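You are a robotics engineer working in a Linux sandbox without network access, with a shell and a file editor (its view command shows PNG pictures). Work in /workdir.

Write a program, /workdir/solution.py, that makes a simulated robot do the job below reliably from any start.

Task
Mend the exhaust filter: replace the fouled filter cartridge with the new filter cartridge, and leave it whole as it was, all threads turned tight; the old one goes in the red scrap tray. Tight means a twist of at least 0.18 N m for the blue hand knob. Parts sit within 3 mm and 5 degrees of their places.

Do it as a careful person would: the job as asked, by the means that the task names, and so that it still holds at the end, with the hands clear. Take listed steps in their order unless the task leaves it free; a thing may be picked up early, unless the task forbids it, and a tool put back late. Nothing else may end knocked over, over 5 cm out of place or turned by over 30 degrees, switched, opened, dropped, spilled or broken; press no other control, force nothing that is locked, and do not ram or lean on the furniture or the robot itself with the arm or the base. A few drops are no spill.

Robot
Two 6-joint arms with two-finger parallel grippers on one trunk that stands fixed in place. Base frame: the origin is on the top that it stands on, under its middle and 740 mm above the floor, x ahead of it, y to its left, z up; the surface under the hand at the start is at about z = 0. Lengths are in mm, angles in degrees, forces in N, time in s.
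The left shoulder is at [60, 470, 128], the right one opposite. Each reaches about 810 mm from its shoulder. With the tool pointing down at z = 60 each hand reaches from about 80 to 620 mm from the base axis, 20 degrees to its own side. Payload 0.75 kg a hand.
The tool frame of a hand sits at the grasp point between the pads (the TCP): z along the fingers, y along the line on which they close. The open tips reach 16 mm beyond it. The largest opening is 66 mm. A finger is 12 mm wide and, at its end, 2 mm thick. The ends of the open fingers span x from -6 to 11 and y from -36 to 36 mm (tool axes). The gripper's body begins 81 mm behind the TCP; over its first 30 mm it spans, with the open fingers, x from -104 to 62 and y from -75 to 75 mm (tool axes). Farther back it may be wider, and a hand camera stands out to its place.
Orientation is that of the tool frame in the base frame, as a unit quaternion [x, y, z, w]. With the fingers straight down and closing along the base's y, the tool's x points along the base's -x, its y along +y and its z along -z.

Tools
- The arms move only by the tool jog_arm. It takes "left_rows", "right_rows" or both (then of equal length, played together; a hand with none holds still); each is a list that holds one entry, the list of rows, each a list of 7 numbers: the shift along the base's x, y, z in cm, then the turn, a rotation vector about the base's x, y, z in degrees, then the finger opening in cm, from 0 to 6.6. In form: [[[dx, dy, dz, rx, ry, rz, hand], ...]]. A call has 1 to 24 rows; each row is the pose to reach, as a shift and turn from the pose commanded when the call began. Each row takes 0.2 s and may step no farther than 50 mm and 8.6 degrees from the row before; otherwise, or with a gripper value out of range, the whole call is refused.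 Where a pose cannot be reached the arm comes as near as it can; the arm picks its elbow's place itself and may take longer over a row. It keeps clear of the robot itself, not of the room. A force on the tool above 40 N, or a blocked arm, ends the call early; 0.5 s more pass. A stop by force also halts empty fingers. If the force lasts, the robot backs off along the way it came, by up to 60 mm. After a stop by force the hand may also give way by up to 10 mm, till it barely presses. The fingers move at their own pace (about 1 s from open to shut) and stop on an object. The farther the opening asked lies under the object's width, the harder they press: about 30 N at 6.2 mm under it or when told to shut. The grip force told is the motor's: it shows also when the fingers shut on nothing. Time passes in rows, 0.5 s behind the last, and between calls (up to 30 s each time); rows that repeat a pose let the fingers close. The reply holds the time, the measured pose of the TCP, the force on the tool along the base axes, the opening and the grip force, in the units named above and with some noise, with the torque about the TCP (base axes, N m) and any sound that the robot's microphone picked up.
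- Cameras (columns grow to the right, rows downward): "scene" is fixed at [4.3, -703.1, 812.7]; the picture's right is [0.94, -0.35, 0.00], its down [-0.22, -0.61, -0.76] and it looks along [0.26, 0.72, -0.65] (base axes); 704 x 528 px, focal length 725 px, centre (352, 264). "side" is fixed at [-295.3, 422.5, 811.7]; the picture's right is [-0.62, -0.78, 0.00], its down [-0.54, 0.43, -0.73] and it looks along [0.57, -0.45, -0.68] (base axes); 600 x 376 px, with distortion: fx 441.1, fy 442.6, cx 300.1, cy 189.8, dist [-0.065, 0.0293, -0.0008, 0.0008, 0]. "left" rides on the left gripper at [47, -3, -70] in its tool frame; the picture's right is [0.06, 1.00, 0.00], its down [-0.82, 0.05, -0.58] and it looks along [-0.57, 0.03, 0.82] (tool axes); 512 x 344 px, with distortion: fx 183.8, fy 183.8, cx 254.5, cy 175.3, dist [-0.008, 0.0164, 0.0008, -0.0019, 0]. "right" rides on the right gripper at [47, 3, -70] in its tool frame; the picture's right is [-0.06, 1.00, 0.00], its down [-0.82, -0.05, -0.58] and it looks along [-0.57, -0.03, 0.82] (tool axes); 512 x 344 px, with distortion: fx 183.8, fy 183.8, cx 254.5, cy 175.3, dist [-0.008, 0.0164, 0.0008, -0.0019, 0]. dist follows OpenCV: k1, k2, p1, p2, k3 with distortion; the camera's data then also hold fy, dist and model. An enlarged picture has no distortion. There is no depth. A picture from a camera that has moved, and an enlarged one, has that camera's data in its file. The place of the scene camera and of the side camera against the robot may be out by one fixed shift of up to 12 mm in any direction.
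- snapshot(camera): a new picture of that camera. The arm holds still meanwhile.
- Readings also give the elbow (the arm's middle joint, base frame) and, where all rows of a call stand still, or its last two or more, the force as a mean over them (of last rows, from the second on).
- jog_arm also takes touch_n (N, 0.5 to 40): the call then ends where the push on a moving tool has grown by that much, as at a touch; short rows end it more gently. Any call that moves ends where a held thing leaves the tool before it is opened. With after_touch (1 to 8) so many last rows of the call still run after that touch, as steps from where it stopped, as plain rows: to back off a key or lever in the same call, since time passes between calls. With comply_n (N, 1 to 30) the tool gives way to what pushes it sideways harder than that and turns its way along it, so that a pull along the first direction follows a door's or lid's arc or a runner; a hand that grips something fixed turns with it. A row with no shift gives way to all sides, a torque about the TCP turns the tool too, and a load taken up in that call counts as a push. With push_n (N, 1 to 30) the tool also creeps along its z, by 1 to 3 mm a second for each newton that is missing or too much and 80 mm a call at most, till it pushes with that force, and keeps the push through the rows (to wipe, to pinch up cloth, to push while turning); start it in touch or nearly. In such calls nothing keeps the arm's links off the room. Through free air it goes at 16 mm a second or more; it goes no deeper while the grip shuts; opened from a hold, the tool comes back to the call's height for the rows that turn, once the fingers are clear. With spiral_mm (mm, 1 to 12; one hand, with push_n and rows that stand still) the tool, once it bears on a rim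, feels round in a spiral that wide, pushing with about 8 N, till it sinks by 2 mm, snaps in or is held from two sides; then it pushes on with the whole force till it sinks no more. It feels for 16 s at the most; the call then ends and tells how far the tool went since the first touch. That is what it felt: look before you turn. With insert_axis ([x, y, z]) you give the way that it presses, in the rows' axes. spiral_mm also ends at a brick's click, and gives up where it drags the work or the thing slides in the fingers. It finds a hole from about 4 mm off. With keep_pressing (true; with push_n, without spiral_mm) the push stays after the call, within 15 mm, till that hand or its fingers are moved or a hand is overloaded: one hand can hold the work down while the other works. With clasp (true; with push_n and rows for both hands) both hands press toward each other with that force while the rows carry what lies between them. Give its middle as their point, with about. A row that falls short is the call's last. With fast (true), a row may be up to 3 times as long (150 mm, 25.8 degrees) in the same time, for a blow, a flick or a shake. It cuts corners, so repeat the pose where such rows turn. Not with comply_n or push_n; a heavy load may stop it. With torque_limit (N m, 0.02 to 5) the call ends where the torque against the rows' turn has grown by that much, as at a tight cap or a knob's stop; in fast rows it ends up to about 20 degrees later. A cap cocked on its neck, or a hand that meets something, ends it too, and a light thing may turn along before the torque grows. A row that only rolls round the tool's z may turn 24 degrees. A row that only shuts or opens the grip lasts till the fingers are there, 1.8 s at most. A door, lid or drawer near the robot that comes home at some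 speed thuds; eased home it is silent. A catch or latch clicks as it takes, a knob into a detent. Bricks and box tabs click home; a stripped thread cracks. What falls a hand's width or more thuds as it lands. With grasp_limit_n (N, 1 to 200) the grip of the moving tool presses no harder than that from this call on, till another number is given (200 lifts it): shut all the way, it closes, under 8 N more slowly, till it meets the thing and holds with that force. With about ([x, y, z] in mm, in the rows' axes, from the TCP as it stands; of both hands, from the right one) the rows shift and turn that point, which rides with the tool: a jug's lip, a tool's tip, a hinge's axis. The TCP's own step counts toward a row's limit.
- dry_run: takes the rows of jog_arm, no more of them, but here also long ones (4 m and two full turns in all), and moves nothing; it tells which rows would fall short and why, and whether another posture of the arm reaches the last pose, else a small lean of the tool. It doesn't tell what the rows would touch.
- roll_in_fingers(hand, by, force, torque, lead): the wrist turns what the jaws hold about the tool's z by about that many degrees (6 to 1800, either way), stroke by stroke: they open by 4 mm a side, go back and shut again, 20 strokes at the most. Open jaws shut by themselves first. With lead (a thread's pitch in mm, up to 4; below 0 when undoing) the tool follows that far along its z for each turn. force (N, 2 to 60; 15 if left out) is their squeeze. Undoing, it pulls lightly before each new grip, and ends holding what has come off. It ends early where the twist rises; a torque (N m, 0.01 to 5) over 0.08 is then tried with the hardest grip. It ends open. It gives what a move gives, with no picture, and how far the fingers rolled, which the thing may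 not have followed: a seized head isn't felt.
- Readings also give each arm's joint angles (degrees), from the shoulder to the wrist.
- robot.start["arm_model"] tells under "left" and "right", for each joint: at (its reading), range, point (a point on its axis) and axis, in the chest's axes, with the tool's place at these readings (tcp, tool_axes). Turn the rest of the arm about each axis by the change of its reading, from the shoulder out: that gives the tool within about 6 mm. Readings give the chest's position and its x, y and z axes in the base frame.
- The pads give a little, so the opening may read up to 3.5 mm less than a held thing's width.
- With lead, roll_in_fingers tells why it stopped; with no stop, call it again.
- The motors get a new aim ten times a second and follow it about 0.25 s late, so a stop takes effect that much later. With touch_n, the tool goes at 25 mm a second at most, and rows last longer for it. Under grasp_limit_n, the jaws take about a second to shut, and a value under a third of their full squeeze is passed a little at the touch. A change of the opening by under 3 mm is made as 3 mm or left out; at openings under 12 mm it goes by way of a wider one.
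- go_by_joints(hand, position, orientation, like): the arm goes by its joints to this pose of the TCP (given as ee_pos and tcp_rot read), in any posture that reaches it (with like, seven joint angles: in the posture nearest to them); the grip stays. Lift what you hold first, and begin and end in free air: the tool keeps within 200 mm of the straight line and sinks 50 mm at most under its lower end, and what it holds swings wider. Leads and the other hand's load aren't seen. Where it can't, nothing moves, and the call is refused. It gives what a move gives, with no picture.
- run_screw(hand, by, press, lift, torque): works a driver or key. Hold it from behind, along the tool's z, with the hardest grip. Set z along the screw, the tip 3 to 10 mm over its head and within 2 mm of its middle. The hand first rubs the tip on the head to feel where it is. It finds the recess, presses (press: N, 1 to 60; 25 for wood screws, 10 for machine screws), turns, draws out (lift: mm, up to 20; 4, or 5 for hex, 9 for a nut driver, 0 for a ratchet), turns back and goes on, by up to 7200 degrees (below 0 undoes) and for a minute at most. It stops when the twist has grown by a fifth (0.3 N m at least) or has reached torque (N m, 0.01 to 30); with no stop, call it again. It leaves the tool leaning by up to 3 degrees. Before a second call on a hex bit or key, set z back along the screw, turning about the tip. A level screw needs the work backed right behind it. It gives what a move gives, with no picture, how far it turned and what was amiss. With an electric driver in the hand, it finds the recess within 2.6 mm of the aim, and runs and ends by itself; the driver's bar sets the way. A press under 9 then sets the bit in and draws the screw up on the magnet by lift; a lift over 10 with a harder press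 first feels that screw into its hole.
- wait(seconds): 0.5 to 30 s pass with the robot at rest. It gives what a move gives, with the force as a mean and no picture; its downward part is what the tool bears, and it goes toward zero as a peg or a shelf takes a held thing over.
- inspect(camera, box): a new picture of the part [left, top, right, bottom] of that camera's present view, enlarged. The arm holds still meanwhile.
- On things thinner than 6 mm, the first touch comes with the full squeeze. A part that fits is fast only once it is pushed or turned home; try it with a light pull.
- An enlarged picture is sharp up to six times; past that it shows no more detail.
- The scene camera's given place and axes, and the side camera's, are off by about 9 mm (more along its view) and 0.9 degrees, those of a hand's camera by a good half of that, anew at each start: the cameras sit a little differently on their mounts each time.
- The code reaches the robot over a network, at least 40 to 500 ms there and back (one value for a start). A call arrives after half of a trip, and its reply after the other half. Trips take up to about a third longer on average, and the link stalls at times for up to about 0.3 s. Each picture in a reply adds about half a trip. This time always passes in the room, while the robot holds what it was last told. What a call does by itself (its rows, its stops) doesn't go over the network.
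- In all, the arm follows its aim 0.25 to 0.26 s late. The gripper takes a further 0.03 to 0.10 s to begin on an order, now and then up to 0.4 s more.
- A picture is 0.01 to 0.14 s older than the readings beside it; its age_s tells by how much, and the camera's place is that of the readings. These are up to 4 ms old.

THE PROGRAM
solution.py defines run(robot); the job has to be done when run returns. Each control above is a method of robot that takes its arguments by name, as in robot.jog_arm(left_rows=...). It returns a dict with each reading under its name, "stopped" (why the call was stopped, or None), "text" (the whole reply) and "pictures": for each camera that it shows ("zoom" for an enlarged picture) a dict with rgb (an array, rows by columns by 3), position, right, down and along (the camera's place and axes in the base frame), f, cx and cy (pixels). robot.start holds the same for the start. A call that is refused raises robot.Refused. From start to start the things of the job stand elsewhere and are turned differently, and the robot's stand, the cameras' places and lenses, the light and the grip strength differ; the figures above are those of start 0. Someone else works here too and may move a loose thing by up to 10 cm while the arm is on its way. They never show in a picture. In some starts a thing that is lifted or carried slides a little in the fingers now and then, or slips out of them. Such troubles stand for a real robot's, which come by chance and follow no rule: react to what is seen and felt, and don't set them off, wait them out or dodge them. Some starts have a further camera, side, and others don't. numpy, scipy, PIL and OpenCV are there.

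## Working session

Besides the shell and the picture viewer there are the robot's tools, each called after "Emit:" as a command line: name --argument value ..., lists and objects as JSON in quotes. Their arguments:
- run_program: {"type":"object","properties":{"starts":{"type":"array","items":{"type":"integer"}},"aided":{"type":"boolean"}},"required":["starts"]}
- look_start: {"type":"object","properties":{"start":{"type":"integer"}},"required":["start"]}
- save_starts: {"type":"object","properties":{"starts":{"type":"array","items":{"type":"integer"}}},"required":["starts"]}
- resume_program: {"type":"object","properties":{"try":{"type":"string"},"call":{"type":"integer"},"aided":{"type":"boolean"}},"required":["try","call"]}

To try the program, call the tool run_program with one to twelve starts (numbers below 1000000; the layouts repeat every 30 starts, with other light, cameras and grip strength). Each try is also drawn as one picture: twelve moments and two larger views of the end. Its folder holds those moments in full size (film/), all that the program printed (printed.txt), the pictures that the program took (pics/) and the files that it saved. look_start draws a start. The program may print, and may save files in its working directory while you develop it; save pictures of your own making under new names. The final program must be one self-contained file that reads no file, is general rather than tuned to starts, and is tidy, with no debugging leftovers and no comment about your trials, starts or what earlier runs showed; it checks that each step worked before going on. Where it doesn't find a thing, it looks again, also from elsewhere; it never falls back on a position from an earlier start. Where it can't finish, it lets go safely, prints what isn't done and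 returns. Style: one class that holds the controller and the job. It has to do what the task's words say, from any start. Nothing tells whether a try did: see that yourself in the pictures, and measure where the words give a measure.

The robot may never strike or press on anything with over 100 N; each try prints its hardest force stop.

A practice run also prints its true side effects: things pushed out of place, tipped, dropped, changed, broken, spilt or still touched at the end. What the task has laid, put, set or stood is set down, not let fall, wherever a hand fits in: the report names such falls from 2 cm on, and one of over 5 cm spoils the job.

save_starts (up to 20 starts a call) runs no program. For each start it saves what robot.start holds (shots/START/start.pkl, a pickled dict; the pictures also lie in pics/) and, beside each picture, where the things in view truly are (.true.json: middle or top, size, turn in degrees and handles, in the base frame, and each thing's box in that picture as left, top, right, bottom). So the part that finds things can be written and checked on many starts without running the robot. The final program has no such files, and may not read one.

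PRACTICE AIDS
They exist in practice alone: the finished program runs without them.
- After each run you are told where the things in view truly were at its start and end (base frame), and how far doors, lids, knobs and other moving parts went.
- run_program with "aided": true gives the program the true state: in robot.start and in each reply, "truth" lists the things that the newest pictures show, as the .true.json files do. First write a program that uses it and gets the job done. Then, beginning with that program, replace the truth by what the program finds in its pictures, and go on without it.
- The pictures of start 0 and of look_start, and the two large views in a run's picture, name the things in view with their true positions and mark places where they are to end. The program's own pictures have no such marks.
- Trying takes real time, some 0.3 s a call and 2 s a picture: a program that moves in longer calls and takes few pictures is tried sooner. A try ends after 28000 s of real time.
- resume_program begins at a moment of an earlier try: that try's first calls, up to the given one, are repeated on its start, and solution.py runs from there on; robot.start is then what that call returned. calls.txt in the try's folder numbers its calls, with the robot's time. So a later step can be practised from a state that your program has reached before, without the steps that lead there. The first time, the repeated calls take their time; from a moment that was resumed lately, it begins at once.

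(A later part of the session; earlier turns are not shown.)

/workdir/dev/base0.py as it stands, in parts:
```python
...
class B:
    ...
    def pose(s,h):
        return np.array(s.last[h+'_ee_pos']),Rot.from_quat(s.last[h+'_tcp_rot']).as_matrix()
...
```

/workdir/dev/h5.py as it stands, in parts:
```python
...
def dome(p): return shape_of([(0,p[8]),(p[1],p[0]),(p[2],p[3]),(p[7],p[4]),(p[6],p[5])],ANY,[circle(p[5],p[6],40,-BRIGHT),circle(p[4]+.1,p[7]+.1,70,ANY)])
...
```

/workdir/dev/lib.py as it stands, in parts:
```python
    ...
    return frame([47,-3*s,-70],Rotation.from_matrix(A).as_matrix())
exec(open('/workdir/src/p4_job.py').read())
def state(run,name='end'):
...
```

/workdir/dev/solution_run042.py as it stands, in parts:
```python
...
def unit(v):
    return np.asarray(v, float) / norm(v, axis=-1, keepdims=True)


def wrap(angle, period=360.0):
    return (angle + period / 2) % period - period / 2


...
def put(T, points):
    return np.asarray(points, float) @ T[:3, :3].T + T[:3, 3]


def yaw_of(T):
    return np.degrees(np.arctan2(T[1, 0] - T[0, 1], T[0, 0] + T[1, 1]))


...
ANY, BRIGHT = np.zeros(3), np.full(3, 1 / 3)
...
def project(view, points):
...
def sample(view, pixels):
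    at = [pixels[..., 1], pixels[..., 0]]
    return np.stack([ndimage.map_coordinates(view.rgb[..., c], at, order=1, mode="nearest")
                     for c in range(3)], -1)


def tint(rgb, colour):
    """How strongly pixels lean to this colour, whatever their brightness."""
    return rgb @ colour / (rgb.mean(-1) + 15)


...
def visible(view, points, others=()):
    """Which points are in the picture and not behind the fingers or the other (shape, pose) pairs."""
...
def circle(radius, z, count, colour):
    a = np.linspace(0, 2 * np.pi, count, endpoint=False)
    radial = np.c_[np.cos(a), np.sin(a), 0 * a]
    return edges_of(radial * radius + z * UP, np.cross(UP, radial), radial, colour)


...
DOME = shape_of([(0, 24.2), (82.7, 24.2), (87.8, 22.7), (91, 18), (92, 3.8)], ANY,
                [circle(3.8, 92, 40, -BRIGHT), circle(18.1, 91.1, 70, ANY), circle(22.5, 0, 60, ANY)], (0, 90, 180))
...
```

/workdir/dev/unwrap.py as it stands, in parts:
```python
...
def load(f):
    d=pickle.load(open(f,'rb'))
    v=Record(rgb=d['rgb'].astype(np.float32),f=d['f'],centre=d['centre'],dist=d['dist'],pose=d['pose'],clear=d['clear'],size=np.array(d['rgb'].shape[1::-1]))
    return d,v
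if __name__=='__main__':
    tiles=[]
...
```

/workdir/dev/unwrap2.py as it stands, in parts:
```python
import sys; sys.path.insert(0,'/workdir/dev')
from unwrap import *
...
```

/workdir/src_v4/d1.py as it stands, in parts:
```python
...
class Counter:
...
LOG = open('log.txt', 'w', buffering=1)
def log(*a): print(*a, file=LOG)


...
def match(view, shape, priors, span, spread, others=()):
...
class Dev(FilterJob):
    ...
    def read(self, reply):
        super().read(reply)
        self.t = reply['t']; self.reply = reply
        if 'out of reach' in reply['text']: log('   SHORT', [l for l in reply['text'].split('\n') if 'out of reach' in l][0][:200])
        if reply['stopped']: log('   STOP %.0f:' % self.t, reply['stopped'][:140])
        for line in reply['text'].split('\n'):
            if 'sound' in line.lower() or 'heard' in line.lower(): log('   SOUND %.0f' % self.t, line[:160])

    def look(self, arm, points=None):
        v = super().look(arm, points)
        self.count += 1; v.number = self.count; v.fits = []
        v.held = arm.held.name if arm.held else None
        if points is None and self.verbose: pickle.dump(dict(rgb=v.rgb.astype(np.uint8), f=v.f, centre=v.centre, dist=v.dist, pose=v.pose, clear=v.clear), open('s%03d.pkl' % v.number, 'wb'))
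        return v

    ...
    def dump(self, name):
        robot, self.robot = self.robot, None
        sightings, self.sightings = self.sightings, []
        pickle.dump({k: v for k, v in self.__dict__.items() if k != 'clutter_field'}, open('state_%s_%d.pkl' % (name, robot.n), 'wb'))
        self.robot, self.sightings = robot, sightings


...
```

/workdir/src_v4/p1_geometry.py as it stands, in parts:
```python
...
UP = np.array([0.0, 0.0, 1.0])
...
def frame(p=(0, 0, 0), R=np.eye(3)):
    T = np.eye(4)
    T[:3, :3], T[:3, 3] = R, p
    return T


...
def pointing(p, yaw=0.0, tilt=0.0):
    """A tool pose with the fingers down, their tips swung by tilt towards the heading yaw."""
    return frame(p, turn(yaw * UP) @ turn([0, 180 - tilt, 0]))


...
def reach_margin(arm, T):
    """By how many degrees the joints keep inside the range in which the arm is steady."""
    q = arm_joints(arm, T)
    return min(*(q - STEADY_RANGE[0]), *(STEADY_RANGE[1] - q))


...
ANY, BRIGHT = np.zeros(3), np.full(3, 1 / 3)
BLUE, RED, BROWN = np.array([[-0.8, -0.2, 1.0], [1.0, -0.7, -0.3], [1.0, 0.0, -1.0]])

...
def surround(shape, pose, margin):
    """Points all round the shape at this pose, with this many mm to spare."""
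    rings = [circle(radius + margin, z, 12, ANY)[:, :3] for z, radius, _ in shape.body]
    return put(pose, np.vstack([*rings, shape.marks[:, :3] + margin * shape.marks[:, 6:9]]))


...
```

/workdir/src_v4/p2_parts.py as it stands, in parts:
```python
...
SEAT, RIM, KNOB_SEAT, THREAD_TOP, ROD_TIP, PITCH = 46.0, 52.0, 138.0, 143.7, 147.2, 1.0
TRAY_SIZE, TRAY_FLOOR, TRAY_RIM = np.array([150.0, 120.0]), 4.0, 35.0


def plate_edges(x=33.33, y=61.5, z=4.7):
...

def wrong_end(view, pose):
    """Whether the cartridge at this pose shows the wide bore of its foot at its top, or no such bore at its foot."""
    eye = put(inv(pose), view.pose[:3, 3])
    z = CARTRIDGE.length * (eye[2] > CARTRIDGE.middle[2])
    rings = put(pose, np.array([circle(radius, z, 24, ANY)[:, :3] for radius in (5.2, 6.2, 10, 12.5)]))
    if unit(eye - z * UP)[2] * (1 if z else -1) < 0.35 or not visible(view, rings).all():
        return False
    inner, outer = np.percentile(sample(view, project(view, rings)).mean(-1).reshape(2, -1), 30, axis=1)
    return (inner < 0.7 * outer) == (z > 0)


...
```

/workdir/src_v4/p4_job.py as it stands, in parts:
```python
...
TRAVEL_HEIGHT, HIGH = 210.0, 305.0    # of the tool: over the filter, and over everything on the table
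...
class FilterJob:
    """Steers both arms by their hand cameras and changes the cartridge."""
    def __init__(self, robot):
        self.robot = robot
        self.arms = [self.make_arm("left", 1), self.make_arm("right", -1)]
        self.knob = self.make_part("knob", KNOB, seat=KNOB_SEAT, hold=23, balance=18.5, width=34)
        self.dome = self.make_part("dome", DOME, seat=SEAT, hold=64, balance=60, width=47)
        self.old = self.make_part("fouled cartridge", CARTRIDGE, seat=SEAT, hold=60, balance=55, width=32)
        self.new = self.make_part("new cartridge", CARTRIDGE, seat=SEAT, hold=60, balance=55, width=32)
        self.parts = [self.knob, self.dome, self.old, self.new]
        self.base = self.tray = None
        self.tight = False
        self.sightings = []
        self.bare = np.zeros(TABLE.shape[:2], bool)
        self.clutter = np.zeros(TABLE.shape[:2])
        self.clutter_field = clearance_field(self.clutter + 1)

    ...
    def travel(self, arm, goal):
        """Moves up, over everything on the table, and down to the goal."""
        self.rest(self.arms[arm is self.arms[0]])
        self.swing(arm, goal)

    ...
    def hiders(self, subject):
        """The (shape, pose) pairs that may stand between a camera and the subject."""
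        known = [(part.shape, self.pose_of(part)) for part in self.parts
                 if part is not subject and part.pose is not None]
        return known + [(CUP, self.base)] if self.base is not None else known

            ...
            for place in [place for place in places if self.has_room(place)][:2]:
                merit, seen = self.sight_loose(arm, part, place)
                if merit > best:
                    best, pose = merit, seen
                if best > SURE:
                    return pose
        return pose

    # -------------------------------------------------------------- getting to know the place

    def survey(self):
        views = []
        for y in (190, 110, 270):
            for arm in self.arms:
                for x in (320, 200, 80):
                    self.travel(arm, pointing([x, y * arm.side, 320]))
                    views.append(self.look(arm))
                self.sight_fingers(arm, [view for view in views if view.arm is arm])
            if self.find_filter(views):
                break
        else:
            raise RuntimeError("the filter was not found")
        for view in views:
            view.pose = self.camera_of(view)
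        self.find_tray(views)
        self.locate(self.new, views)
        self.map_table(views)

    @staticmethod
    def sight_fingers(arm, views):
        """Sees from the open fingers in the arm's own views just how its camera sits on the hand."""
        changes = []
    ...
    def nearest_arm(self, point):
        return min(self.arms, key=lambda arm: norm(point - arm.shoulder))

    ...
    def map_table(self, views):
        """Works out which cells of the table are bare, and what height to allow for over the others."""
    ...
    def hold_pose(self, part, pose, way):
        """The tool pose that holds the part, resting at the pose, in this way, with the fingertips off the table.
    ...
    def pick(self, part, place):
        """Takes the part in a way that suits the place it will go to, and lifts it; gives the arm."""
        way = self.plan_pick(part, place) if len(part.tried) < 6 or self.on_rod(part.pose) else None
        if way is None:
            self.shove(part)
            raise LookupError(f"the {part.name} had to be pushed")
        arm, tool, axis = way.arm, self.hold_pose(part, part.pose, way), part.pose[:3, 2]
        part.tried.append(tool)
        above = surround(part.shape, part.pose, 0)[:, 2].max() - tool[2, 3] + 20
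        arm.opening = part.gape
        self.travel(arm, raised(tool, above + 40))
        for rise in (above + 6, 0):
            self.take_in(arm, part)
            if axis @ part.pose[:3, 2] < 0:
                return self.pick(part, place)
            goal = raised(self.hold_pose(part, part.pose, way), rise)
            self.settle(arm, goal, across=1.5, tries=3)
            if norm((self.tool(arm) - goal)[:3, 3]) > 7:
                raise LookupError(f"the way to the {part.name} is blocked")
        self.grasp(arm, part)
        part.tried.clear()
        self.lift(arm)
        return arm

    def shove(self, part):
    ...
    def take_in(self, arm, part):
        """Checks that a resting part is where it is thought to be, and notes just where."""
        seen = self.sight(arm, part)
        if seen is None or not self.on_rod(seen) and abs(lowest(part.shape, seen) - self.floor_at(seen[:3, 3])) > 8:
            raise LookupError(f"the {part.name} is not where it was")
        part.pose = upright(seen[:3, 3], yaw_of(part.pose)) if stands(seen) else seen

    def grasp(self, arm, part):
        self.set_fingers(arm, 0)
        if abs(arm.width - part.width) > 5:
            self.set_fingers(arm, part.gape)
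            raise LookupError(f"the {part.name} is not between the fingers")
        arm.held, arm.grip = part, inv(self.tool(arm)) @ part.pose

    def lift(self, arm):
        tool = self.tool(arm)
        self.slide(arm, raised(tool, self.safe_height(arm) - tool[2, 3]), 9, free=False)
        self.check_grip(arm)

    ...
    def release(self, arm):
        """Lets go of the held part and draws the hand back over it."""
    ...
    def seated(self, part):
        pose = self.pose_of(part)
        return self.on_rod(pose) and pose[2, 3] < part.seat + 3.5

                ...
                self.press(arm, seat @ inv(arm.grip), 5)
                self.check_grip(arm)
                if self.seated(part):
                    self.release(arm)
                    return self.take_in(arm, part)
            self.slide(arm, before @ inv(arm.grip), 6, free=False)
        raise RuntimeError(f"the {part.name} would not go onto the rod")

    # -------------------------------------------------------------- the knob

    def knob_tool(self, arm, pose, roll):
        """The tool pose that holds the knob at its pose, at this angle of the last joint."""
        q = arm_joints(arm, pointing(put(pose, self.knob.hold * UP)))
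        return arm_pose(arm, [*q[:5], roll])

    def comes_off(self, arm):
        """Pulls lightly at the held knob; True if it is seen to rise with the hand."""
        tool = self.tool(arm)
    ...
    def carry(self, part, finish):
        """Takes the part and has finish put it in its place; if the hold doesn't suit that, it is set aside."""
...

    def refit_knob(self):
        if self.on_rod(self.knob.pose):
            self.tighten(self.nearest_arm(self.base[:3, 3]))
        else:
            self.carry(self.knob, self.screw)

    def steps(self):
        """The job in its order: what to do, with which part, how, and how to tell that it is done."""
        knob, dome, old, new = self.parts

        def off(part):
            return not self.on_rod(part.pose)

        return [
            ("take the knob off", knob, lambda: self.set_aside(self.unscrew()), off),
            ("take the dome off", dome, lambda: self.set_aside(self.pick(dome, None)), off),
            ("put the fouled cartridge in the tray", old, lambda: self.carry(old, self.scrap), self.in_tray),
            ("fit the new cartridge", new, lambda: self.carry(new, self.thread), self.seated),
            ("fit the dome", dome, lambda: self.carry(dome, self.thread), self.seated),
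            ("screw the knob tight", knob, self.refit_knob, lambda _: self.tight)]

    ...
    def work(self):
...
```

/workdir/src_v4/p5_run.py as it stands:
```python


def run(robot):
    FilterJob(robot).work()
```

View /workdir/v/unwrap.png

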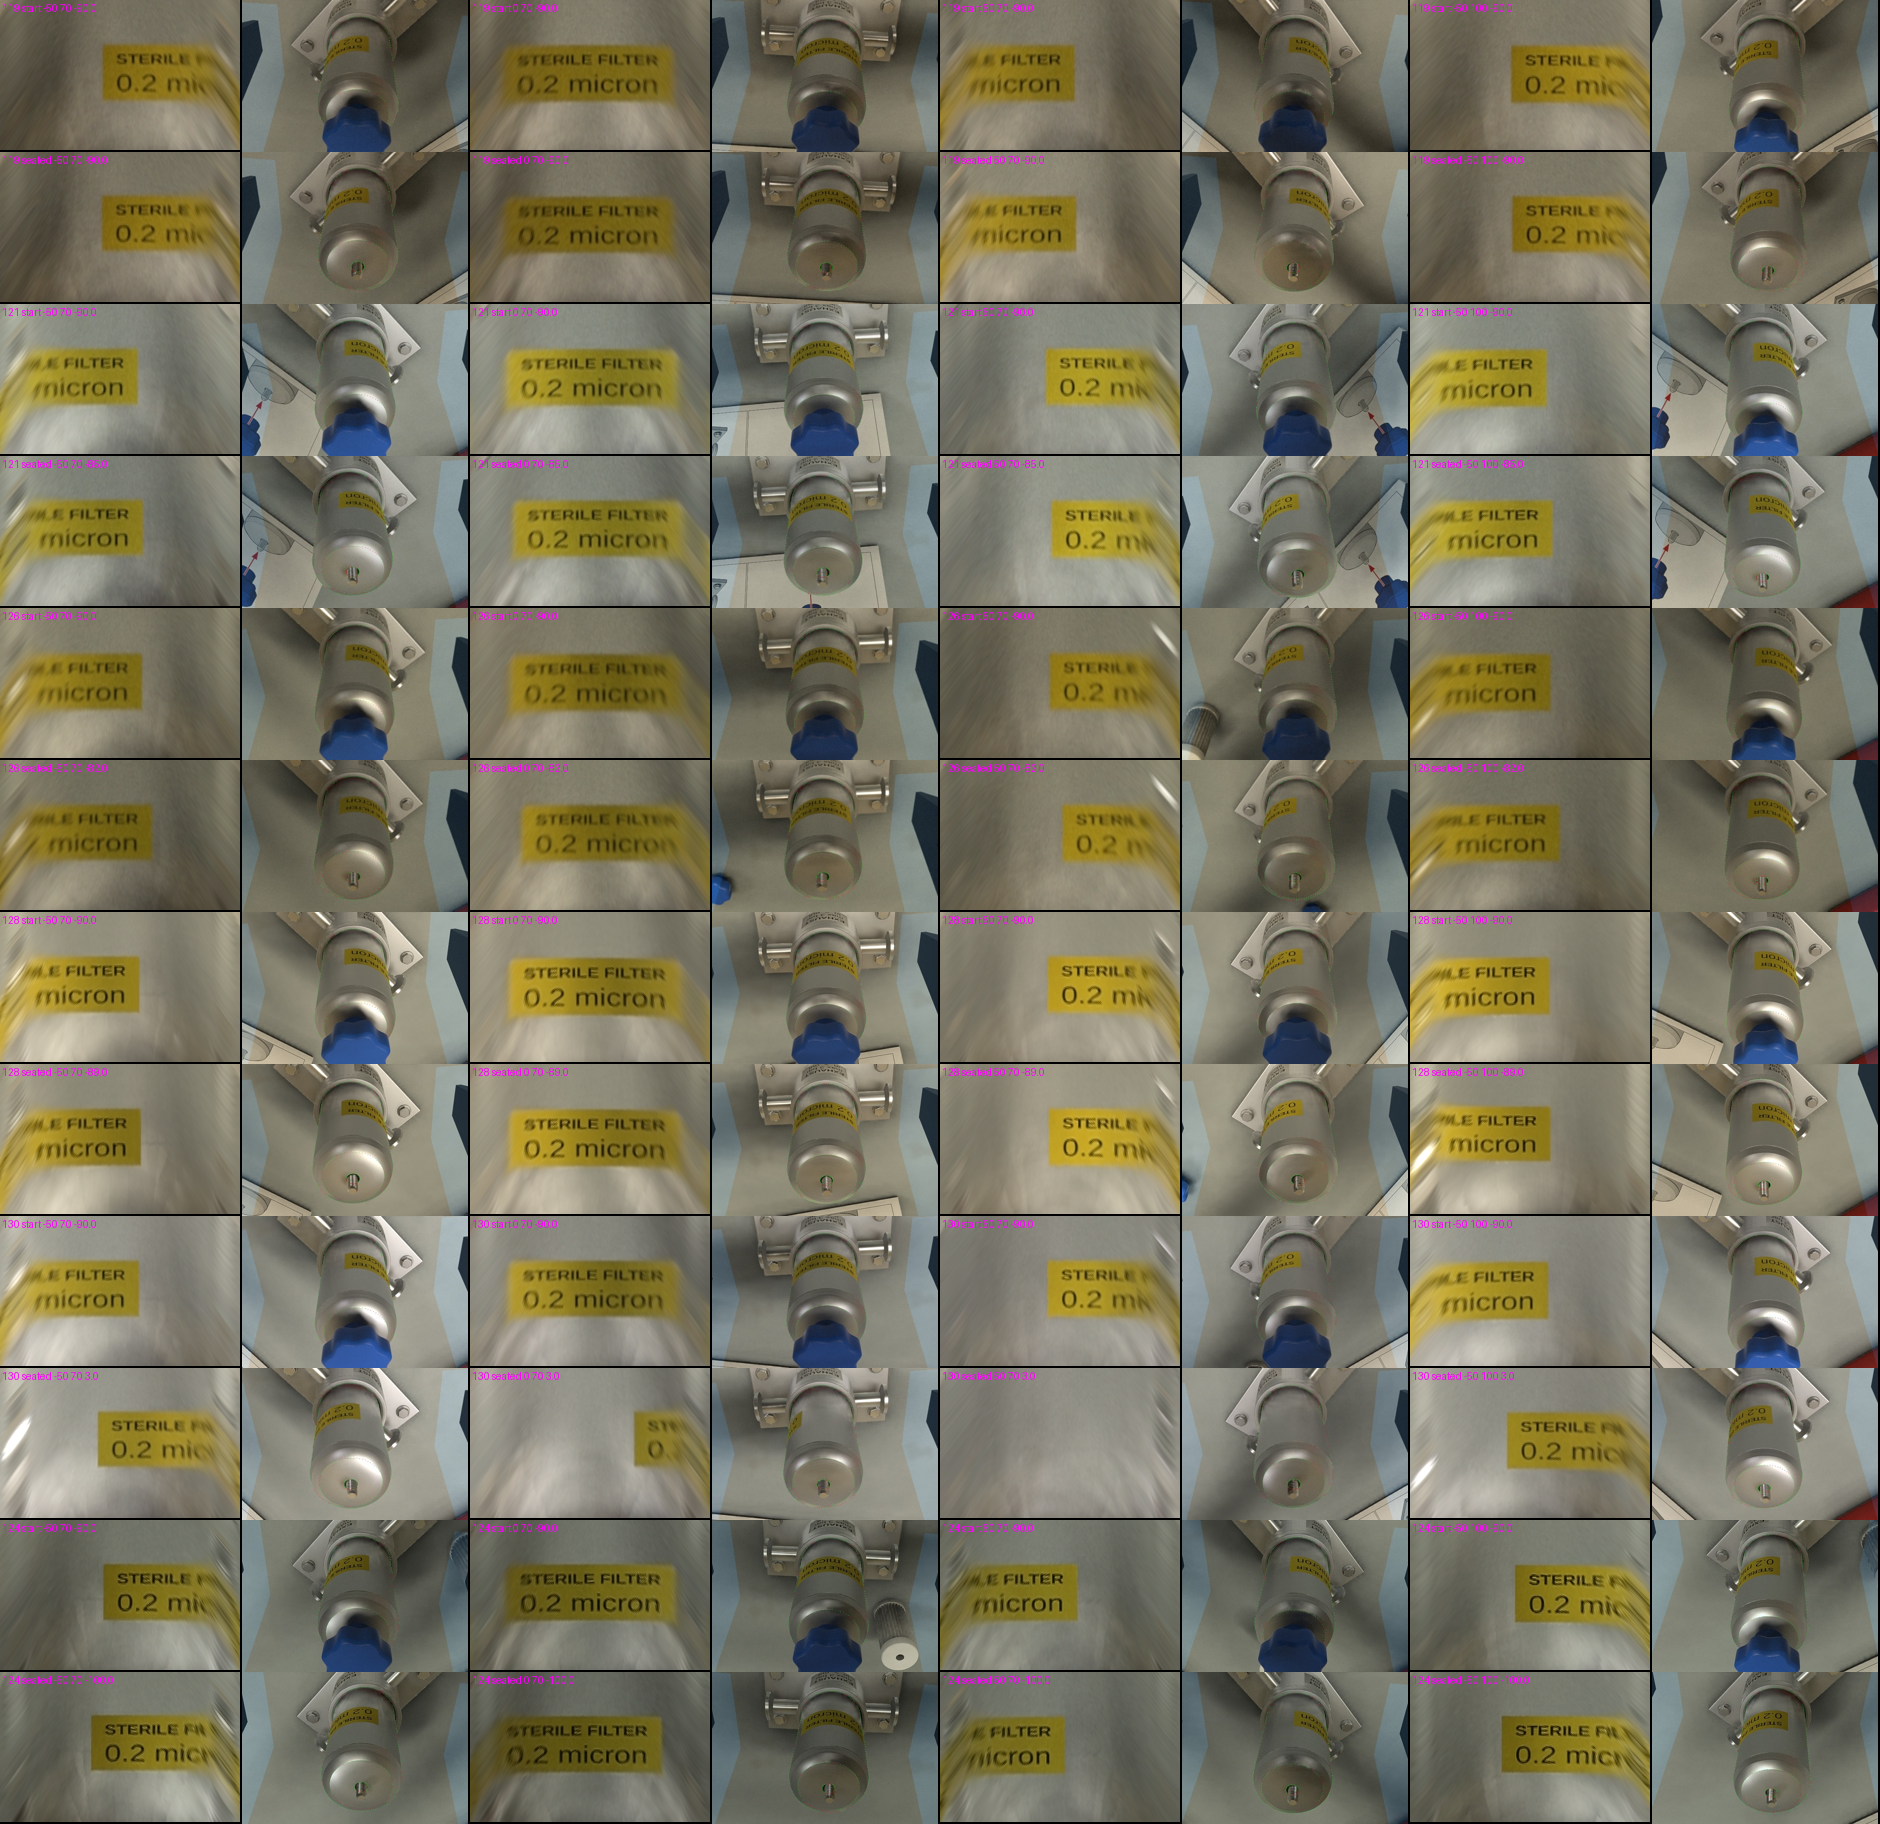

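```bash
cd /workdir; cat > dev/label.py <<'E'
import sys; sys.path.insert(0,'/workdir/dev')
from unwrap import *
YELLOW=np.array([0.5,0.5,-1.0]); LABEL_ARC=126
def label_bearing(view, pose, dbg=False):
    rings = np.array([circle(DOME.body[0, 1], z, 720, ANY) for z in range(38, 55, 2)])[..., :3]
    points = put(pose, rings)
    eye = put(inv(pose), view.pose[:3, 3])
    seen = (unit(rings[0, :, :2]) @ unit(eye[:2]) > 0.45) & visible(view, points).all(0)
    yellow = np.median(tint(sample(view, project(view, points)), YELLOW), axis=0)
    low, high = np.percentile(yellow[seen], (4, 96))
    if dbg: print('   low %.2f high %.2f'%(low,high),end=' ')
    if high - low < 0.3: return None
    merit = ndimage.uniform_filter1d(seen * (yellow - (low + high) / 2), 2 * LABEL_ARC + 1, mode="wrap")
    return yaw_of(pose) + merit.argmax() / 2
if __name__=='__main__':
  for r in sorted(glob.glob('/workdir/runs/043_*')):
    first={}
    for l in sorted(glob.glob(r+'/l*.pkl')):
        tag,yaw,off,truth=pickle.load(open(l,'rb'))
        d,v=load(l.replace('/l0','/m0'))
        b=label_bearing(v,d['fit'],True)
        e=None if b is None else round(wrap(b-truth[0]+90),1)
        first.setdefault((yaw,off),e)
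        print(r[-3:],tag,yaw,off,truth[0],e, 'rel',None if e is None else round(e-first[yaw,off],1))
E
python3 dev/label.py
```

```text
   low 0.16 high 0.94 119 start -50 70 -90.0 1.4 rel 0.0
   low 0.69 high 0.88 119 start 0 70 -90.0 None rel None
   low 0.15 high 0.90 119 start 50 70 -90.0 -1.7 rel 0.0
   low 0.16 high 0.96 119 start -50 100 -90.0 1.3 rel 0.0
   low 0.16 high 0.94 119 seated -50 70 -90.0 1.8 rel 0.4
   low 0.69 high 0.88 119 seated 0 70 -90.0 None rel None
   low 0.15 high 0.90 119 seated 50 70 -90.0 -1.3 rel 0.4
   low 0.16 high 0.96 119 seated -50 100 -90.0 1.7 rel 0.4
   low 0.17 high 0.94 119 tight -50 70 -90.0 1.7 rel 0.3
   low 0.64 high 0.90 119 tight 0 70 -90.0 None rel None
   low 0.14 high 0.89 119 tight 50 70 -90.0 -1.3 rel 0.4
   low 0.16 high 0.96 119 tight -50 100 -90.0 1.6 rel 0.3
   low 0.06 high 0.86 121 start -50 70 -90.0 -1.6 rel 0.0
   low 0.68 high 0.87 121 start 0 70 -90.0 None rel None
   low 0.07 high 0.91 121 start 50 70 -90.0 1.4 rel 0.0
   low 0.07 high 0.89 121 start -50 100 -90.0 -1.6 rel 0.0
   low 0.07 high 0.87 121 seated -50 70 -85.0 -1.8 rel -0.2
   low 0.42 high 0.86 Traceback (most recent call last):
  File "/workdir/dev/label.py", line 24, in <module>
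    print(r[-3:],tag,yaw,off,truth[0],e, 'rel',None if e is None else round(e-first[yaw,off],1))
                                                                            ~^~~~~~~~~~~~~~~
TypeError: unsupported operand type(s) for -: 'float' and 'NoneType'
```

```bash
cd /workdir; sed -i 's/LABEL_ARC=126/LABEL_ARC=123/; s/None if e is None else round(e-first/None if e is None or first[yaw,off] is None else round(e-first/' dev/label.py; python3 dev/label.py | grep -v " 100 "
```

```text
   low 0.16 high 0.94 119 start -50 70 -90.0 -0.1 rel 0.0
   low 0.69 high 0.88 119 start 0 70 -90.0 None rel None
   low 0.15 high 0.90 119 start 50 70 -90.0 -0.2 rel 0.0
   low 0.16 high 0.94 119 seated -50 70 -90.0 0.3 rel 0.4
   low 0.69 high 0.88 119 seated 0 70 -90.0 None rel None
   low 0.15 high 0.90 119 seated 50 70 -90.0 0.2 rel 0.4
   low 0.17 high 0.94 119 tight -50 70 -90.0 0.2 rel 0.3
   low 0.64 high 0.90 119 tight 0 70 -90.0 None rel None
   low 0.14 high 0.89 119 tight 50 70 -90.0 0.2 rel 0.4
   low 0.06 high 0.86 121 start -50 70 -90.0 -0.1 rel 0.0
   low 0.68 high 0.87 121 start 0 70 -90.0 None rel None
   low 0.07 high 0.91 121 start 50 70 -90.0 -0.1 rel 0.0
   low 0.07 high 0.87 121 seated -50 70 -85.0 -0.3 rel -0.2
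   low 0.42 high 0.86 121 seated 0 70 -85.0 0.1 rel None
   low 0.07 high 0.91 121 seated 50 70 -85.0 -0.3 rel -0.2
   low 0.07 high 0.86 121 tight -50 70 -85.0 -0.3 rel -0.2
   low 0.50 high 0.87 121 tight 0 70 -85.0 0.1 rel None
   low 0.07 high 0.91 121 tight 50 70 -85.0 -0.4 rel -0.3
   low 0.10 high 0.88 124 start -50 70 -90.0 -0.2 rel 0.0
   low 0.65 high 0.84 124 start 0 70 -90.0 None rel None
   low 0.07 high 0.87 124 start 50 70 -90.0 0.3 rel 0.0
   low 0.10 high 0.88 124 seated -50 70 -100.0 0.5 rel 0.7
   low 0.08 high 0.83 124 seated 0 70 -100.0 1.5 rel None
   low 0.06 high 0.86 124 seated 50 70 -100.0 1.1 rel 0.8
   low 0.10 high 0.88 124 tight -50 70 -100.0 0.6 rel 0.8
   low 0.08 high 0.84 124 tight 0 70 -100.0 1.5 rel None
   low 0.07 high 0.87 124 tight 50 70 -100.0 0.9 rel 0.6
   low 0.15 high 0.90 126 start -50 70 -90.0 -0.1 rel 0.0
   low 0.69 high 0.91 126 start 0 70 -90.0 None rel None
   low 0.16 high 0.96 126 start 50 70 -90.0 -0.1 rel 0.0
   low 0.15 high 0.90 126 seated -50 70 -82.0 0.2 rel 0.3
   low 0.17 high 0.91 126 seated 0 70 -82.0 -0.8 rel None
   low 0.15 high 0.95 126 seated 50 70 -82.0 0.6 rel 0.7
   low 0.15 high 0.90 126 tight -50 70 -82.0 0.2 rel 0.3
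   low 0.17 high 0.91 126 tight 0 70 -82.0 -0.8 rel None
   low 0.15 high 0.95 126 tight 50 70 -82.0 0.1 rel 0.2
   low 0.13 high 0.90 128 start -50 70 -90.0 -0.4 rel 0.0
   low 0.74 high 0.91 128 start 0 70 -90.0 None rel None
   low 0.13 high 0.95 128 start 50 70 -90.0 -0.4 rel 0.0
   low 0.13 high 0.88 128 seated -50 70 -89.0 -0.4 rel 0.0
   low 0.72 high 0.91 128 seated 0 70 -89.0 None rel None
   low 0.13 high 0.95 128 seated 50 70 -89.0 -0.5 rel -0.1
   low 0.13 high 0.88 128 tight -50 70 -89.0 -0.5 rel -0.1
   low 0.62 high 0.91 128 tight 0 70 -89.0 None rel None
   low 0.13 high 0.95 128 tight 50 70 -89.0 -0.5 rel -0.1
   low 0.07 high 0.85 130 start -50 70 -90.0 1.0 rel 0.0
   low 0.65 high 0.85 130 start 0 70 -90.0 None rel None
   low 0.07 high 0.90 130 start 50 70 -90.0 0.5 rel 0.0
   low 0.06 high 0.85 130 seated -50 70 3.0 0.2 rel -0.8
   low 0.06 high 0.78 130 seated 0 70 3.0 0.7 rel None
   low 0.06 high 0.08 130 seated 50 70 3.0 None rel None
   low 0.06 high 0.84 130 tight -50 70 3.0 0.1 rel -0.9
   low 0.06 high 0.79 130 tight 0 70 3.0 0.7 rel None
   low 0.06 high 0.08 130 tight 50 70 3.0 None rel None
```

```bash
cd /workdir; python3 - <<'E'
def sub(path, old, new):
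    s=open(path).read(); assert s.count(old)==1,(path,old,s.count(old)); open(path,'w').write(s.replace(old,new))
g,p,j='src/p1_geometry.py','src/p2_parts.py','src/p4_job.py'
sub(g,"BLUE, RED, BROWN = np.array([[-0.8, -0.2, 1.0], [1.0, -0.7, -0.3], [1.0, 0.0, -1.0]])",
      "BLUE, RED, BROWN, YELLOW = np.array([[-0.8, -0.2, 1.0], [1.0, -0.7, -0.3], [1.0, 0.0, -1.0], [0.5, 0.5, -1.0]])")
sub(p,"TRAY_SIZE, TRAY_FLOOR, TRAY_RIM = np.array([150.0, 120.0]), 4.0, 35.0\n",
      "TRAY_SIZE, TRAY_FLOOR, TRAY_RIM = np.array([150.0, 120.0]), 4.0, 35.0\nLABEL_ARC, LABEL_HEIGHTS = 123, range(38, 55, 2)    # of the yellow label on the dome\n")
sub(p,"def wrong_end(view, pose):",'''def label_bearing(view, pose):
    """The direction in which the label of the dome at this pose faces; None unless an end of the label shows."""
    rings = np.array([circle(DOME.body[0, 1], z, 720, ANY)[:, :3] for z in LABEL_HEIGHTS])
    eye = put(inv(pose), view.pose[:3, 3])
    seen = (unit(rings[0, :, :2]) @ unit(eye[:2]) > 0.45) & visible(view, put(pose, rings)).all(0)
    if seen.sum() < 60:
        return None
    yellow = np.median(tint(sample(view, project(view, put(pose, rings))), YELLOW), axis=0)
    low, high = np.percentile(yellow[seen], (5, 95))
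    merit = ndimage.uniform_filter1d(seen * (yellow - (low + high) / 2), 2 * LABEL_ARC + 1, mode="wrap")
    return yaw_of(pose) + merit.argmax() / 2 if high - low > 0.45 else None


def wrong_end(view, pose):''')
sub(j,"""        self.base = self.tray = None
        self.tight = False
""","""        self.base = self.tray = self.facing = None
        self.dome_fitted = self.tight = False
""")
sub(j,"""    # -------------------------------------------------------------- getting to know the place
""",'''    def sight_label(self, arm):
        """The direction in which the label of the seated dome faces; None if it shows from no side."""
        over = put(self.base, TRAVEL_HEIGHT * UP)
        poses = [pointing(over, yaw * arm.side) @ frame([70, 0, 0]) for yaw in (-50, 50, -115, -80, 20)]
        for pose in [pose for pose in poses if reach_margin(arm, pose) > 0]:
            self.travel(arm, pose)
            view = self.look(arm, surround(DOME, self.dome.pose, 12))
            seen = match(view, DOME, [self.dome.pose], 8, (4, 4, 3, 1, 1, 20), self.hiders(self.dome))
            bearing = label_bearing(view, seen.pose)
            if seen.support > 0.5 and bearing is not None:
                return bearing
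        return None

    # -------------------------------------------------------------- getting to know the place
''')
sub(j,"""        self.map_table(views)

    @staticmethod
    def sight_fingers""","""        self.map_table(views)
        self.facing = self.sight_label(self.nearest_arm(self.base[:3, 3]))

    @staticmethod
    def sight_fingers""")
sub(j,"""        arm, tool, axis = way.arm, self.hold_pose(part, part.pose, way), part.pose[:3, 2]
        part.tried.append(tool)
        above""",'''        part.tried.append(self.hold_pose(part, part.pose, way))
        if not self.take(part, way):
            return self.pick(part, place)
        part.tried.clear()
        self.lift(way.arm)
        return way.arm

    def take(self, part, way):
        """Comes down on the resting part and grasps it in this way; False if it proves to lie the other way round."""
        arm, tool, axis = way.arm, self.hold_pose(part, part.pose, way), part.pose[:3, 2]
        above''')
sub(j,"""            if axis @ part.pose[:3, 2] < 0:
                return self.pick(part, place)
""","""            if axis @ part.pose[:3, 2] < 0:
                return False
""")
sub(j,"""        self.grasp(arm, part)
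        part.tried.clear()
        self.lift(arm)
        return arm
""","""        self.grasp(arm, part)
        return True
""")
sub(j,"""    # -------------------------------------------------------------- the knob
""",'''    def turn_dome(self, arm):
        """Turns the seated dome till its label faces as it did; False if that can't be made sure of."""
        for _ in range(7):
            facing = self.sight_label(arm)
            if facing is None or self.facing is None:
                break
            askew = np.clip(wrap(facing - self.facing), -120, 120)
            if abs(askew) < 2:
                return True
            self.take(self.dome, Record(arm=arm, along=self.dome.hold, yaw=askew / 2, tilt=0, sway=0))
            self.roll(arm, askew, 10)
            self.release(arm)
            self.take_in(arm, self.dome)
        return False

    # -------------------------------------------------------------- the knob
''')
sub(j,"""    def refit_knob(self):""",'''    def refit_dome(self):
        if self.seated(self.dome):
            if not self.turn_dome(self.nearest_arm(self.base[:3, 3])):
                print("Not done: turn the dome till its label faces as it did.")
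            self.dome_fitted = self.seated(self.dome)
        else:
            self.carry(self.dome, self.thread)

    def refit_knob(self):''')
sub(j,"""("fit the dome", dome, lambda: self.carry(dome, self.thread), self.seated),""","""("fit the dome", dome, self.refit_dome, lambda _: self.dome_fitted),""")
E
cat > src/r8.py <<'E'


class Labeller(Dev):
    def sight_label(self, arm):
        b = super().sight_label(arm)
        log('LABEL', b, 'call', self.robot.n, 'v', self.count); print('label', None if b is None else round(b, 1), end='; ')
        return b

    def roll(self, arm, angle, *a, **k):
        r = super().roll(arm, angle, *a, **k)
        if arm.held is self.dome: log('  ROLLED %.1f' % angle, 'F', arm.force, 'twist %.2f' % arm.twist, 'q', arm.q)
        return r

    spoil = None

    def turn_dome(self, arm):
        if self.spoil is None:
            rng = np.random.default_rng(int(abs(self.robot.start['left_ee_pos'][0] * 1000)))
            self.spoil = [180, -100, 140, -45, 175, -170][rng.integers(6)]
            print('spoil', self.spoil, end='; ')
            for _ in range(2):
                self.take(self.dome, Record(arm=arm, along=self.dome.hold, yaw=self.spoil / 4, tilt=0, sway=0))
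                self.roll(arm, self.spoil / 2, 10)
                self.release(arm)
                self.take_in(arm, self.dome)
        return super().turn_dome(arm)


def run(robot):
    j = Labeller(Counter(robot))
    try:
        j.work()
    except Exception as e:
        import traceback; traceback.print_exc(file=LOG); print('FAILED', repr(e))
    j.dump('end')
E
./build.sh p5_run.py; python3 - <<'E'
import sys,pickle; sys.path.insert(0,'/workdir')
from solution import *
class R: pass
for s in range(30):
    r=R(); r.start=pickle.load(open(f'/workdir/shots/{s}/start.pkl','rb'))
    if s==0: j=FilterJob(r)
for x in (175,185,235,285,295):
  for y in (-80,-70,-20,0.1,30,80):
    p=np.array([x,y,0.]); arm=j.nearest_arm(p)
    print(x,y,arm.name,[int(reach_margin(arm,pointing(p+TRAVEL_HEIGHT*UP,yaw*arm.side)@frame([70,0,0]))) for yaw in (-50,50,-115,-80,20)],[int(reach_margin(arm,pointing(p+z*UP,yaw))) for z in (110,200) for yaw in (-60,60)])
E
./build.sh d1.py r8.py
```

```text
175 -80 right [36, 29, 35, 36, 32] [34, 50, 34, 34]
175 -70 right [35, 28, 35, 35, 31] [34, 50, 34, 34]
175 -20 right [33, 10, 32, 33, 25] [32, 42, 29, 29]
175 0.1 left [31, -4, 30, 32, 17] [38, 31, 25, 25]
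175 30 left [33, 16, 33, 34, 27] [44, 32, 30, 30]
175 80 left [35, 29, 35, 36, 32] [50, 34, 34, 34]
185 -80 right [35, 28, 35, 36, 32] [35, 50, 34, 34]
185 -70 right [35, 27, 35, 35, 31] [35, 50, 33, 33]
185 -20 right [33, 9, 32, 33, 25] [33, 42, 29, 29]
185 0.1 left [31, -6, 30, 32, 16] [38, 32, 24, 24]
185 30 left [33, 15, 32, 34, 26] [43, 33, 30, 30]
185 80 left [35, 28, 35, 36, 32] [50, 35, 34, 34]
235 -80 right [35, 27, 34, 35, 31] [42, 49, 33, 33]
235 -70 right [35, 26, 33, 35, 30] [41, 47, 32, 32]
235 -20 right [32, 3, 30, 32, 21] [38, 38, 25, 25]
235 0.1 left [30, -22, 28, 30, 12] [34, 34, 17, 17]
235 30 left [32, 9, 31, 33, 25] [40, 39, 28, 28]
235 80 left [35, 27, 34, 35, 31] [49, 42, 33, 33]
285 -80 right [34, 25, 32, 34, 29] [45, 45, 30, 30]
285 -70 right [33, 21, 31, 33, 28] [43, 43, 29, 29]
285 -20 right [30, -14, 27, 30, 15] [34, 34, 16, 16]
285 0.1 left [28, -22, 24, 28, 3] [26, 26, 6, 6]
285 30 left [31, -1, 28, 31, 19] [36, 36, 20, 20]
285 80 left [34, 24, 32, 34, 29] [45, 45, 30, 30]
295 -80 right [34, 23, 31, 33, 29] [44, 44, 30, 30]
295 -70 right [33, 19, 31, 33, 28] [42, 42, 29, 29]
295 -20 right [30, -22, 26, 29, 13] [32, 32, 14, 14]
295 0.1 left [28, -22, 22, 28, 1] [24, 24, 2, 2]
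295 30 left [30, -5, 27, 30, 18] [35, 35, 18, 18]
295 80 left [34, 23, 31, 33, 29] [44, 44, 30, 30]
```

Emit:
run_program --starts '[131,132,133,134,135,136,137,138]'

```text
start 131: the program ran to its end; ended at 1131 s after 474 calls; force stops 0; side effects: none; picture: runs/044_start131/film.png
truly, at the start (base frame, mm): new filter cartridge middle [224.0, -174.0, 37.0], turned 0.0 degrees; steel filter dome middle [285.0, -20.0, 92.0], turned -90.0 degrees; blue hand knob middle [285.0, -20.0, 150.0], turned -90.0 degrees; scrap top [305.0, 265.0, 4.0], turned -90.0 degrees; red scrap tray middle [305.0, 265.0, 18.0], turned -90.0 degrees; filter leaflet middle [530.0, -1.0, 133.0], turned -91.0 degrees
truly, at the end (base frame, mm): new filter cartridge middle [285.0, -20.0, 83.0], turned -45.0 degrees; steel filter dome middle [285.0, -20.0, 92.0], turned -91.0 degrees; blue hand knob middle [285.0, -20.0, 150.0], turned -37.0 degrees; fouled filter cartridge middle [305.0, 267.0, 41.0], turned -30.0 degrees; scrap top [305.0, 265.0, 4.0], turned -90.0 degrees; red scrap tray middle [305.0, 265.0, 18.0], turned -90.0 degrees
label 179.9; > the dome has slipped
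spoil -170; label 274.1; label 186.6; label 179.7; The cartridge is changed and the knob is tight.

start 132: the program ran to its end; ended at 765 s after 356 calls; force stops 0; side effects: none; picture: runs/044_start132/film.png
truly, at the start (base frame, mm): new filter cartridge middle [17.0, -99.0, 37.0], turned -116.0 degrees; steel filter dome middle [185.0, -70.0, 92.0], turned -90.0 degrees; blue hand knob middle [185.0, -70.0, 150.0], turned -90.0 degrees; scrap top [205.0, 215.0, 4.0], turned -90.0 degrees; filter leaflet middle [424.0, -150.0, 133.0], turned -106.0 degrees; red scrap tray middle [205.0, 215.0, 18.0], turned -90.0 degrees
truly, at the end (base frame, mm): new filter cartridge middle [185.0, -70.0, 83.0], turned 124.0 degrees; steel filter dome middle [185.0, -69.0, 92.0], turned -91.0 degrees; blue hand knob middle [185.0, -70.0, 150.0], turned -21.0 degrees; fouled filter cartridge middle [208.0, 216.0, 41.0], turned 1.0 degrees; scrap top [205.0, 215.0, 4.0], turned -90.0 degrees; red scrap tray middle [205.0, 215.0, 18.0], turned -90.0 degrees; filter leaflet middle [424.0, -150.0, 133.0], turned -106.0 degrees
label 179.2; spoil 175; label 11.8; label 130.1; label 178.6; The cartridge is changed and the knob is tight.

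start 133: the program ran to its end; ended at 680 s after 374 calls; force stops 0; side effects: none; picture: runs/044_start133/film.png
truly, at the start (base frame, mm): new filter cartridge middle [248.0, 93.0, 37.0], turned 113.0 degrees; steel filter dome middle [285.0, -20.0, 92.0], turned -90.0 degrees; blue hand knob middle [285.0, -20.0, 150.0], turned -90.0 degrees; scrap top [305.0, 265.0, 4.0], turned -90.0 degrees; red scrap tray middle [305.0, 265.0, 18.0], turned -90.0 degrees; filter leaflet middle [547.0, 11.0, 133.0], turned -91.0 degrees
truly, at the end (base frame, mm): new filter cartridge middle [285.0, -20.0, 83.0], turned 97.0 degrees; steel filter dome middle [286.0, -20.0, 92.0], turned -89.0 degrees; blue hand knob middle [285.0, -20.0, 150.0], turned -27.0 degrees; fouled filter cartridge middle [306.0, 269.0, 41.0], turned -36.0 degrees; scrap top [305.0, 265.0, 4.0], turned -90.0 degrees; red scrap tray middle [305.0, 265.0, 18.0], turned -90.0 degrees
label 180.1; > the knob has slipped
spoil -45; label 229.2; label 180.9; The cartridge is changed and the knob is tight.

start 134: the program ran to its end; ended at 703 s after 389 calls; force stops 0; side effects: none; picture: runs/044_start134/film.png
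truly, at the start (base frame, mm): new filter cartridge middle [265.0, 9.0, 37.0], turned -14.0 degrees; steel filter dome middle [285.0, -70.0, 92.0], turned -90.0 degrees; blue hand knob middle [285.0, -70.0, 150.0], turned -90.0 degrees; scrap top [305.0, 215.0, 4.0], turned -90.0 degrees; red scrap tray middle [305.0, 215.0, 18.0], turned -90.0 degrees; filter leaflet middle [537.0, -146.0, 133.0], turned -82.0 degrees
truly, at the end (base frame, mm): new filter cartridge middle [285.0, -70.0, 83.0], turned -15.0 degrees; steel filter dome middle [285.0, -71.0, 92.0], turned -88.0 degrees; blue hand knob middle [285.0, -70.0, 150.0], turned -37.0 degrees; fouled filter cartridge middle [305.0, 217.0, 41.0], turned -46.0 degrees; scrap top [305.0, 215.0, 4.0], turned -90.0 degrees; red scrap tray middle [305.0, 215.0, 18.0], turned -90.0 degrees
label 180.9; spoil -100; label 281.8; label 185.9; label 182.6; The cartridge is changed and the knob is tight.

start 135: the program ran to its end; ended at 956 s after 434 calls; force stops 0; side effects: none; picture: runs/044_start135/film.png
truly, at the start (base frame, mm): new filter cartridge middle [72.0, -187.0, 37.0], turned -30.0 degrees; steel filter dome middle [185.0, -120.0, 92.0], turned -90.0 degrees; blue hand knob middle [185.0, -120.0, 150.0], turned -90.0 degrees; scrap top [205.0, 165.0, 4.0], turned -90.0 degrees; filter leaflet middle [436.0, -218.0, 133.0], turned -73.0 degrees
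truly, at the end (base frame, mm): new filter cartridge middle [185.0, -120.0, 83.0], turned 31.0 degrees; steel filter dome middle [184.0, -120.0, 92.0], turned -90.0 degrees; blue hand knob middle [185.0, -120.0, 150.0], turned -16.0 degrees; fouled filter cartridge middle [203.0, 171.0, 41.0], turned -17.0 degrees; scrap top [205.0, 165.0, 4.0], turned -90.0 degrees; filter leaflet middle [436.0, -218.0, 133.0], turned -73.0 degrees; red scrap tray middle [205.0, 165.0, 18.0], turned -90.0 degrees
label 180.9; > the dome is not where it was
> the dome has slipped
> the dome is not where it was
spoil 180; label 76.2; label 176.0; label 181.2; The cartridge is changed and the knob is tight.

start 136: the program ran to its end; ended at 358 s after 160 calls; force stops 0; side effects: none; picture: runs/044_start136/film.png
truly, at the start (base frame, mm): new filter cartridge middle [341.0, -216.0, 37.0], turned -114.0 degrees; steel filter dome middle [285.0, -70.0, 92.0], turned -90.0 degrees; blue hand knob middle [285.0, -70.0, 150.0], turned -90.0 degrees; scrap top [305.0, 215.0, 4.0], turned -90.0 degrees; red scrap tray middle [305.0, 215.0, 18.0], turned -90.0 degrees; filter leaflet middle [530.0, -148.0, 133.0], turned -105.0 degrees
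truly, at the end (base frame, mm): new filter cartridge middle [393.0, -244.0, 16.0], turned 165.0 degrees; steel filter dome middle [289.0, -328.0, 24.0], turned 161.0 degrees; blue hand knob middle [142.0, -90.0, 13.0], turned 69.0 degrees; fouled filter cartridge middle [308.0, 217.0, 41.0], turned -104.0 degrees; scrap top [305.0, 215.0, 4.0], turned -90.0 degrees; red scrap tray middle [305.0, 215.0, 18.0], turned -90.0 degrees
label 180.2; > the dome has slipped
> the new cartridge is not where it was
Stopped because no hand can take the new cartridge where it is. Not done: fit the new cartridge, fit the dome, screw the knob tight.

start 137: the program ran to its end; ended at 627 s after 339 calls; force stops 0; side effects: none; picture: runs/044_start137/film.png
truly, at the start (base frame, mm): new filter cartridge middle [299.0, 7.0, 37.0], turned 23.0 degrees; steel filter dome middle [185.0, -70.0, 92.0], turned -90.0 degrees; blue hand knob middle [185.0, -70.0, 150.0], turned -90.0 degrees; scrap top [205.0, 215.0, 4.0], turned -90.0 degrees; red scrap tray middle [205.0, 215.0, 18.0], turned -90.0 degrees; filter leaflet middle [505.0, -158.0, 133.0], turned -102.0 degrees
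truly, at the end (base frame, mm): new filter cartridge middle [185.0, -70.0, 83.0], turned -39.0 degrees; steel filter dome middle [184.0, -70.0, 92.0], turned -90.0 degrees; blue hand knob middle [185.0, -70.0, 150.0], turned -28.0 degrees; fouled filter cartridge middle [208.0, 218.0, 41.0], turned -16.0 degrees; scrap top [205.0, 215.0, 4.0], turned -90.0 degrees; red scrap tray middle [205.0, 215.0, 18.0], turned -90.0 degrees; filter leaflet middle [505.0, -158.0, 133.0], turned -102.0 degrees
label 180.0; spoil -45; label 224.8; label 179.6; The cartridge is changed and the knob is tight.

start 138: the program ran to its end; ended at 662 s after 364 calls; force stops 0; side effects: none; picture: runs/044_start138/film.png
truly, at the start (base frame, mm): new filter cartridge middle [287.0, -157.0, 37.0], turned -67.0 degrees; steel filter dome middle [285.0, -20.0, 92.0], turned -90.0 degrees; blue hand knob middle [285.0, -20.0, 150.0], turned -90.0 degrees; scrap top [305.0, 265.0, 4.0], turned -90.0 degrees; red scrap tray middle [305.0, 265.0, 18.0], turned -90.0 degrees; filter leaflet middle [539.0, -7.0, 133.0], turned -92.0 degrees
truly, at the end (base frame, mm): new filter cartridge middle [285.0, -20.0, 83.0], turned -112.0 degrees; steel filter dome middle [285.0, -20.0, 92.0], turned -90.0 degrees; blue hand knob middle [285.0, -20.0, 150.0], turned -163.0 degrees; fouled filter cartridge middle [302.0, 271.0, 41.0], turned -31.0 degrees; scrap top [305.0, 265.0, 4.0], turned -90.0 degrees; red scrap tray middle [305.0, 265.0, 18.0], turned -90.0 degrees
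label 180.4; spoil -45; label 223.7; label 184.9; label 180.7; The cartridge is changed and the knob is tight.
```

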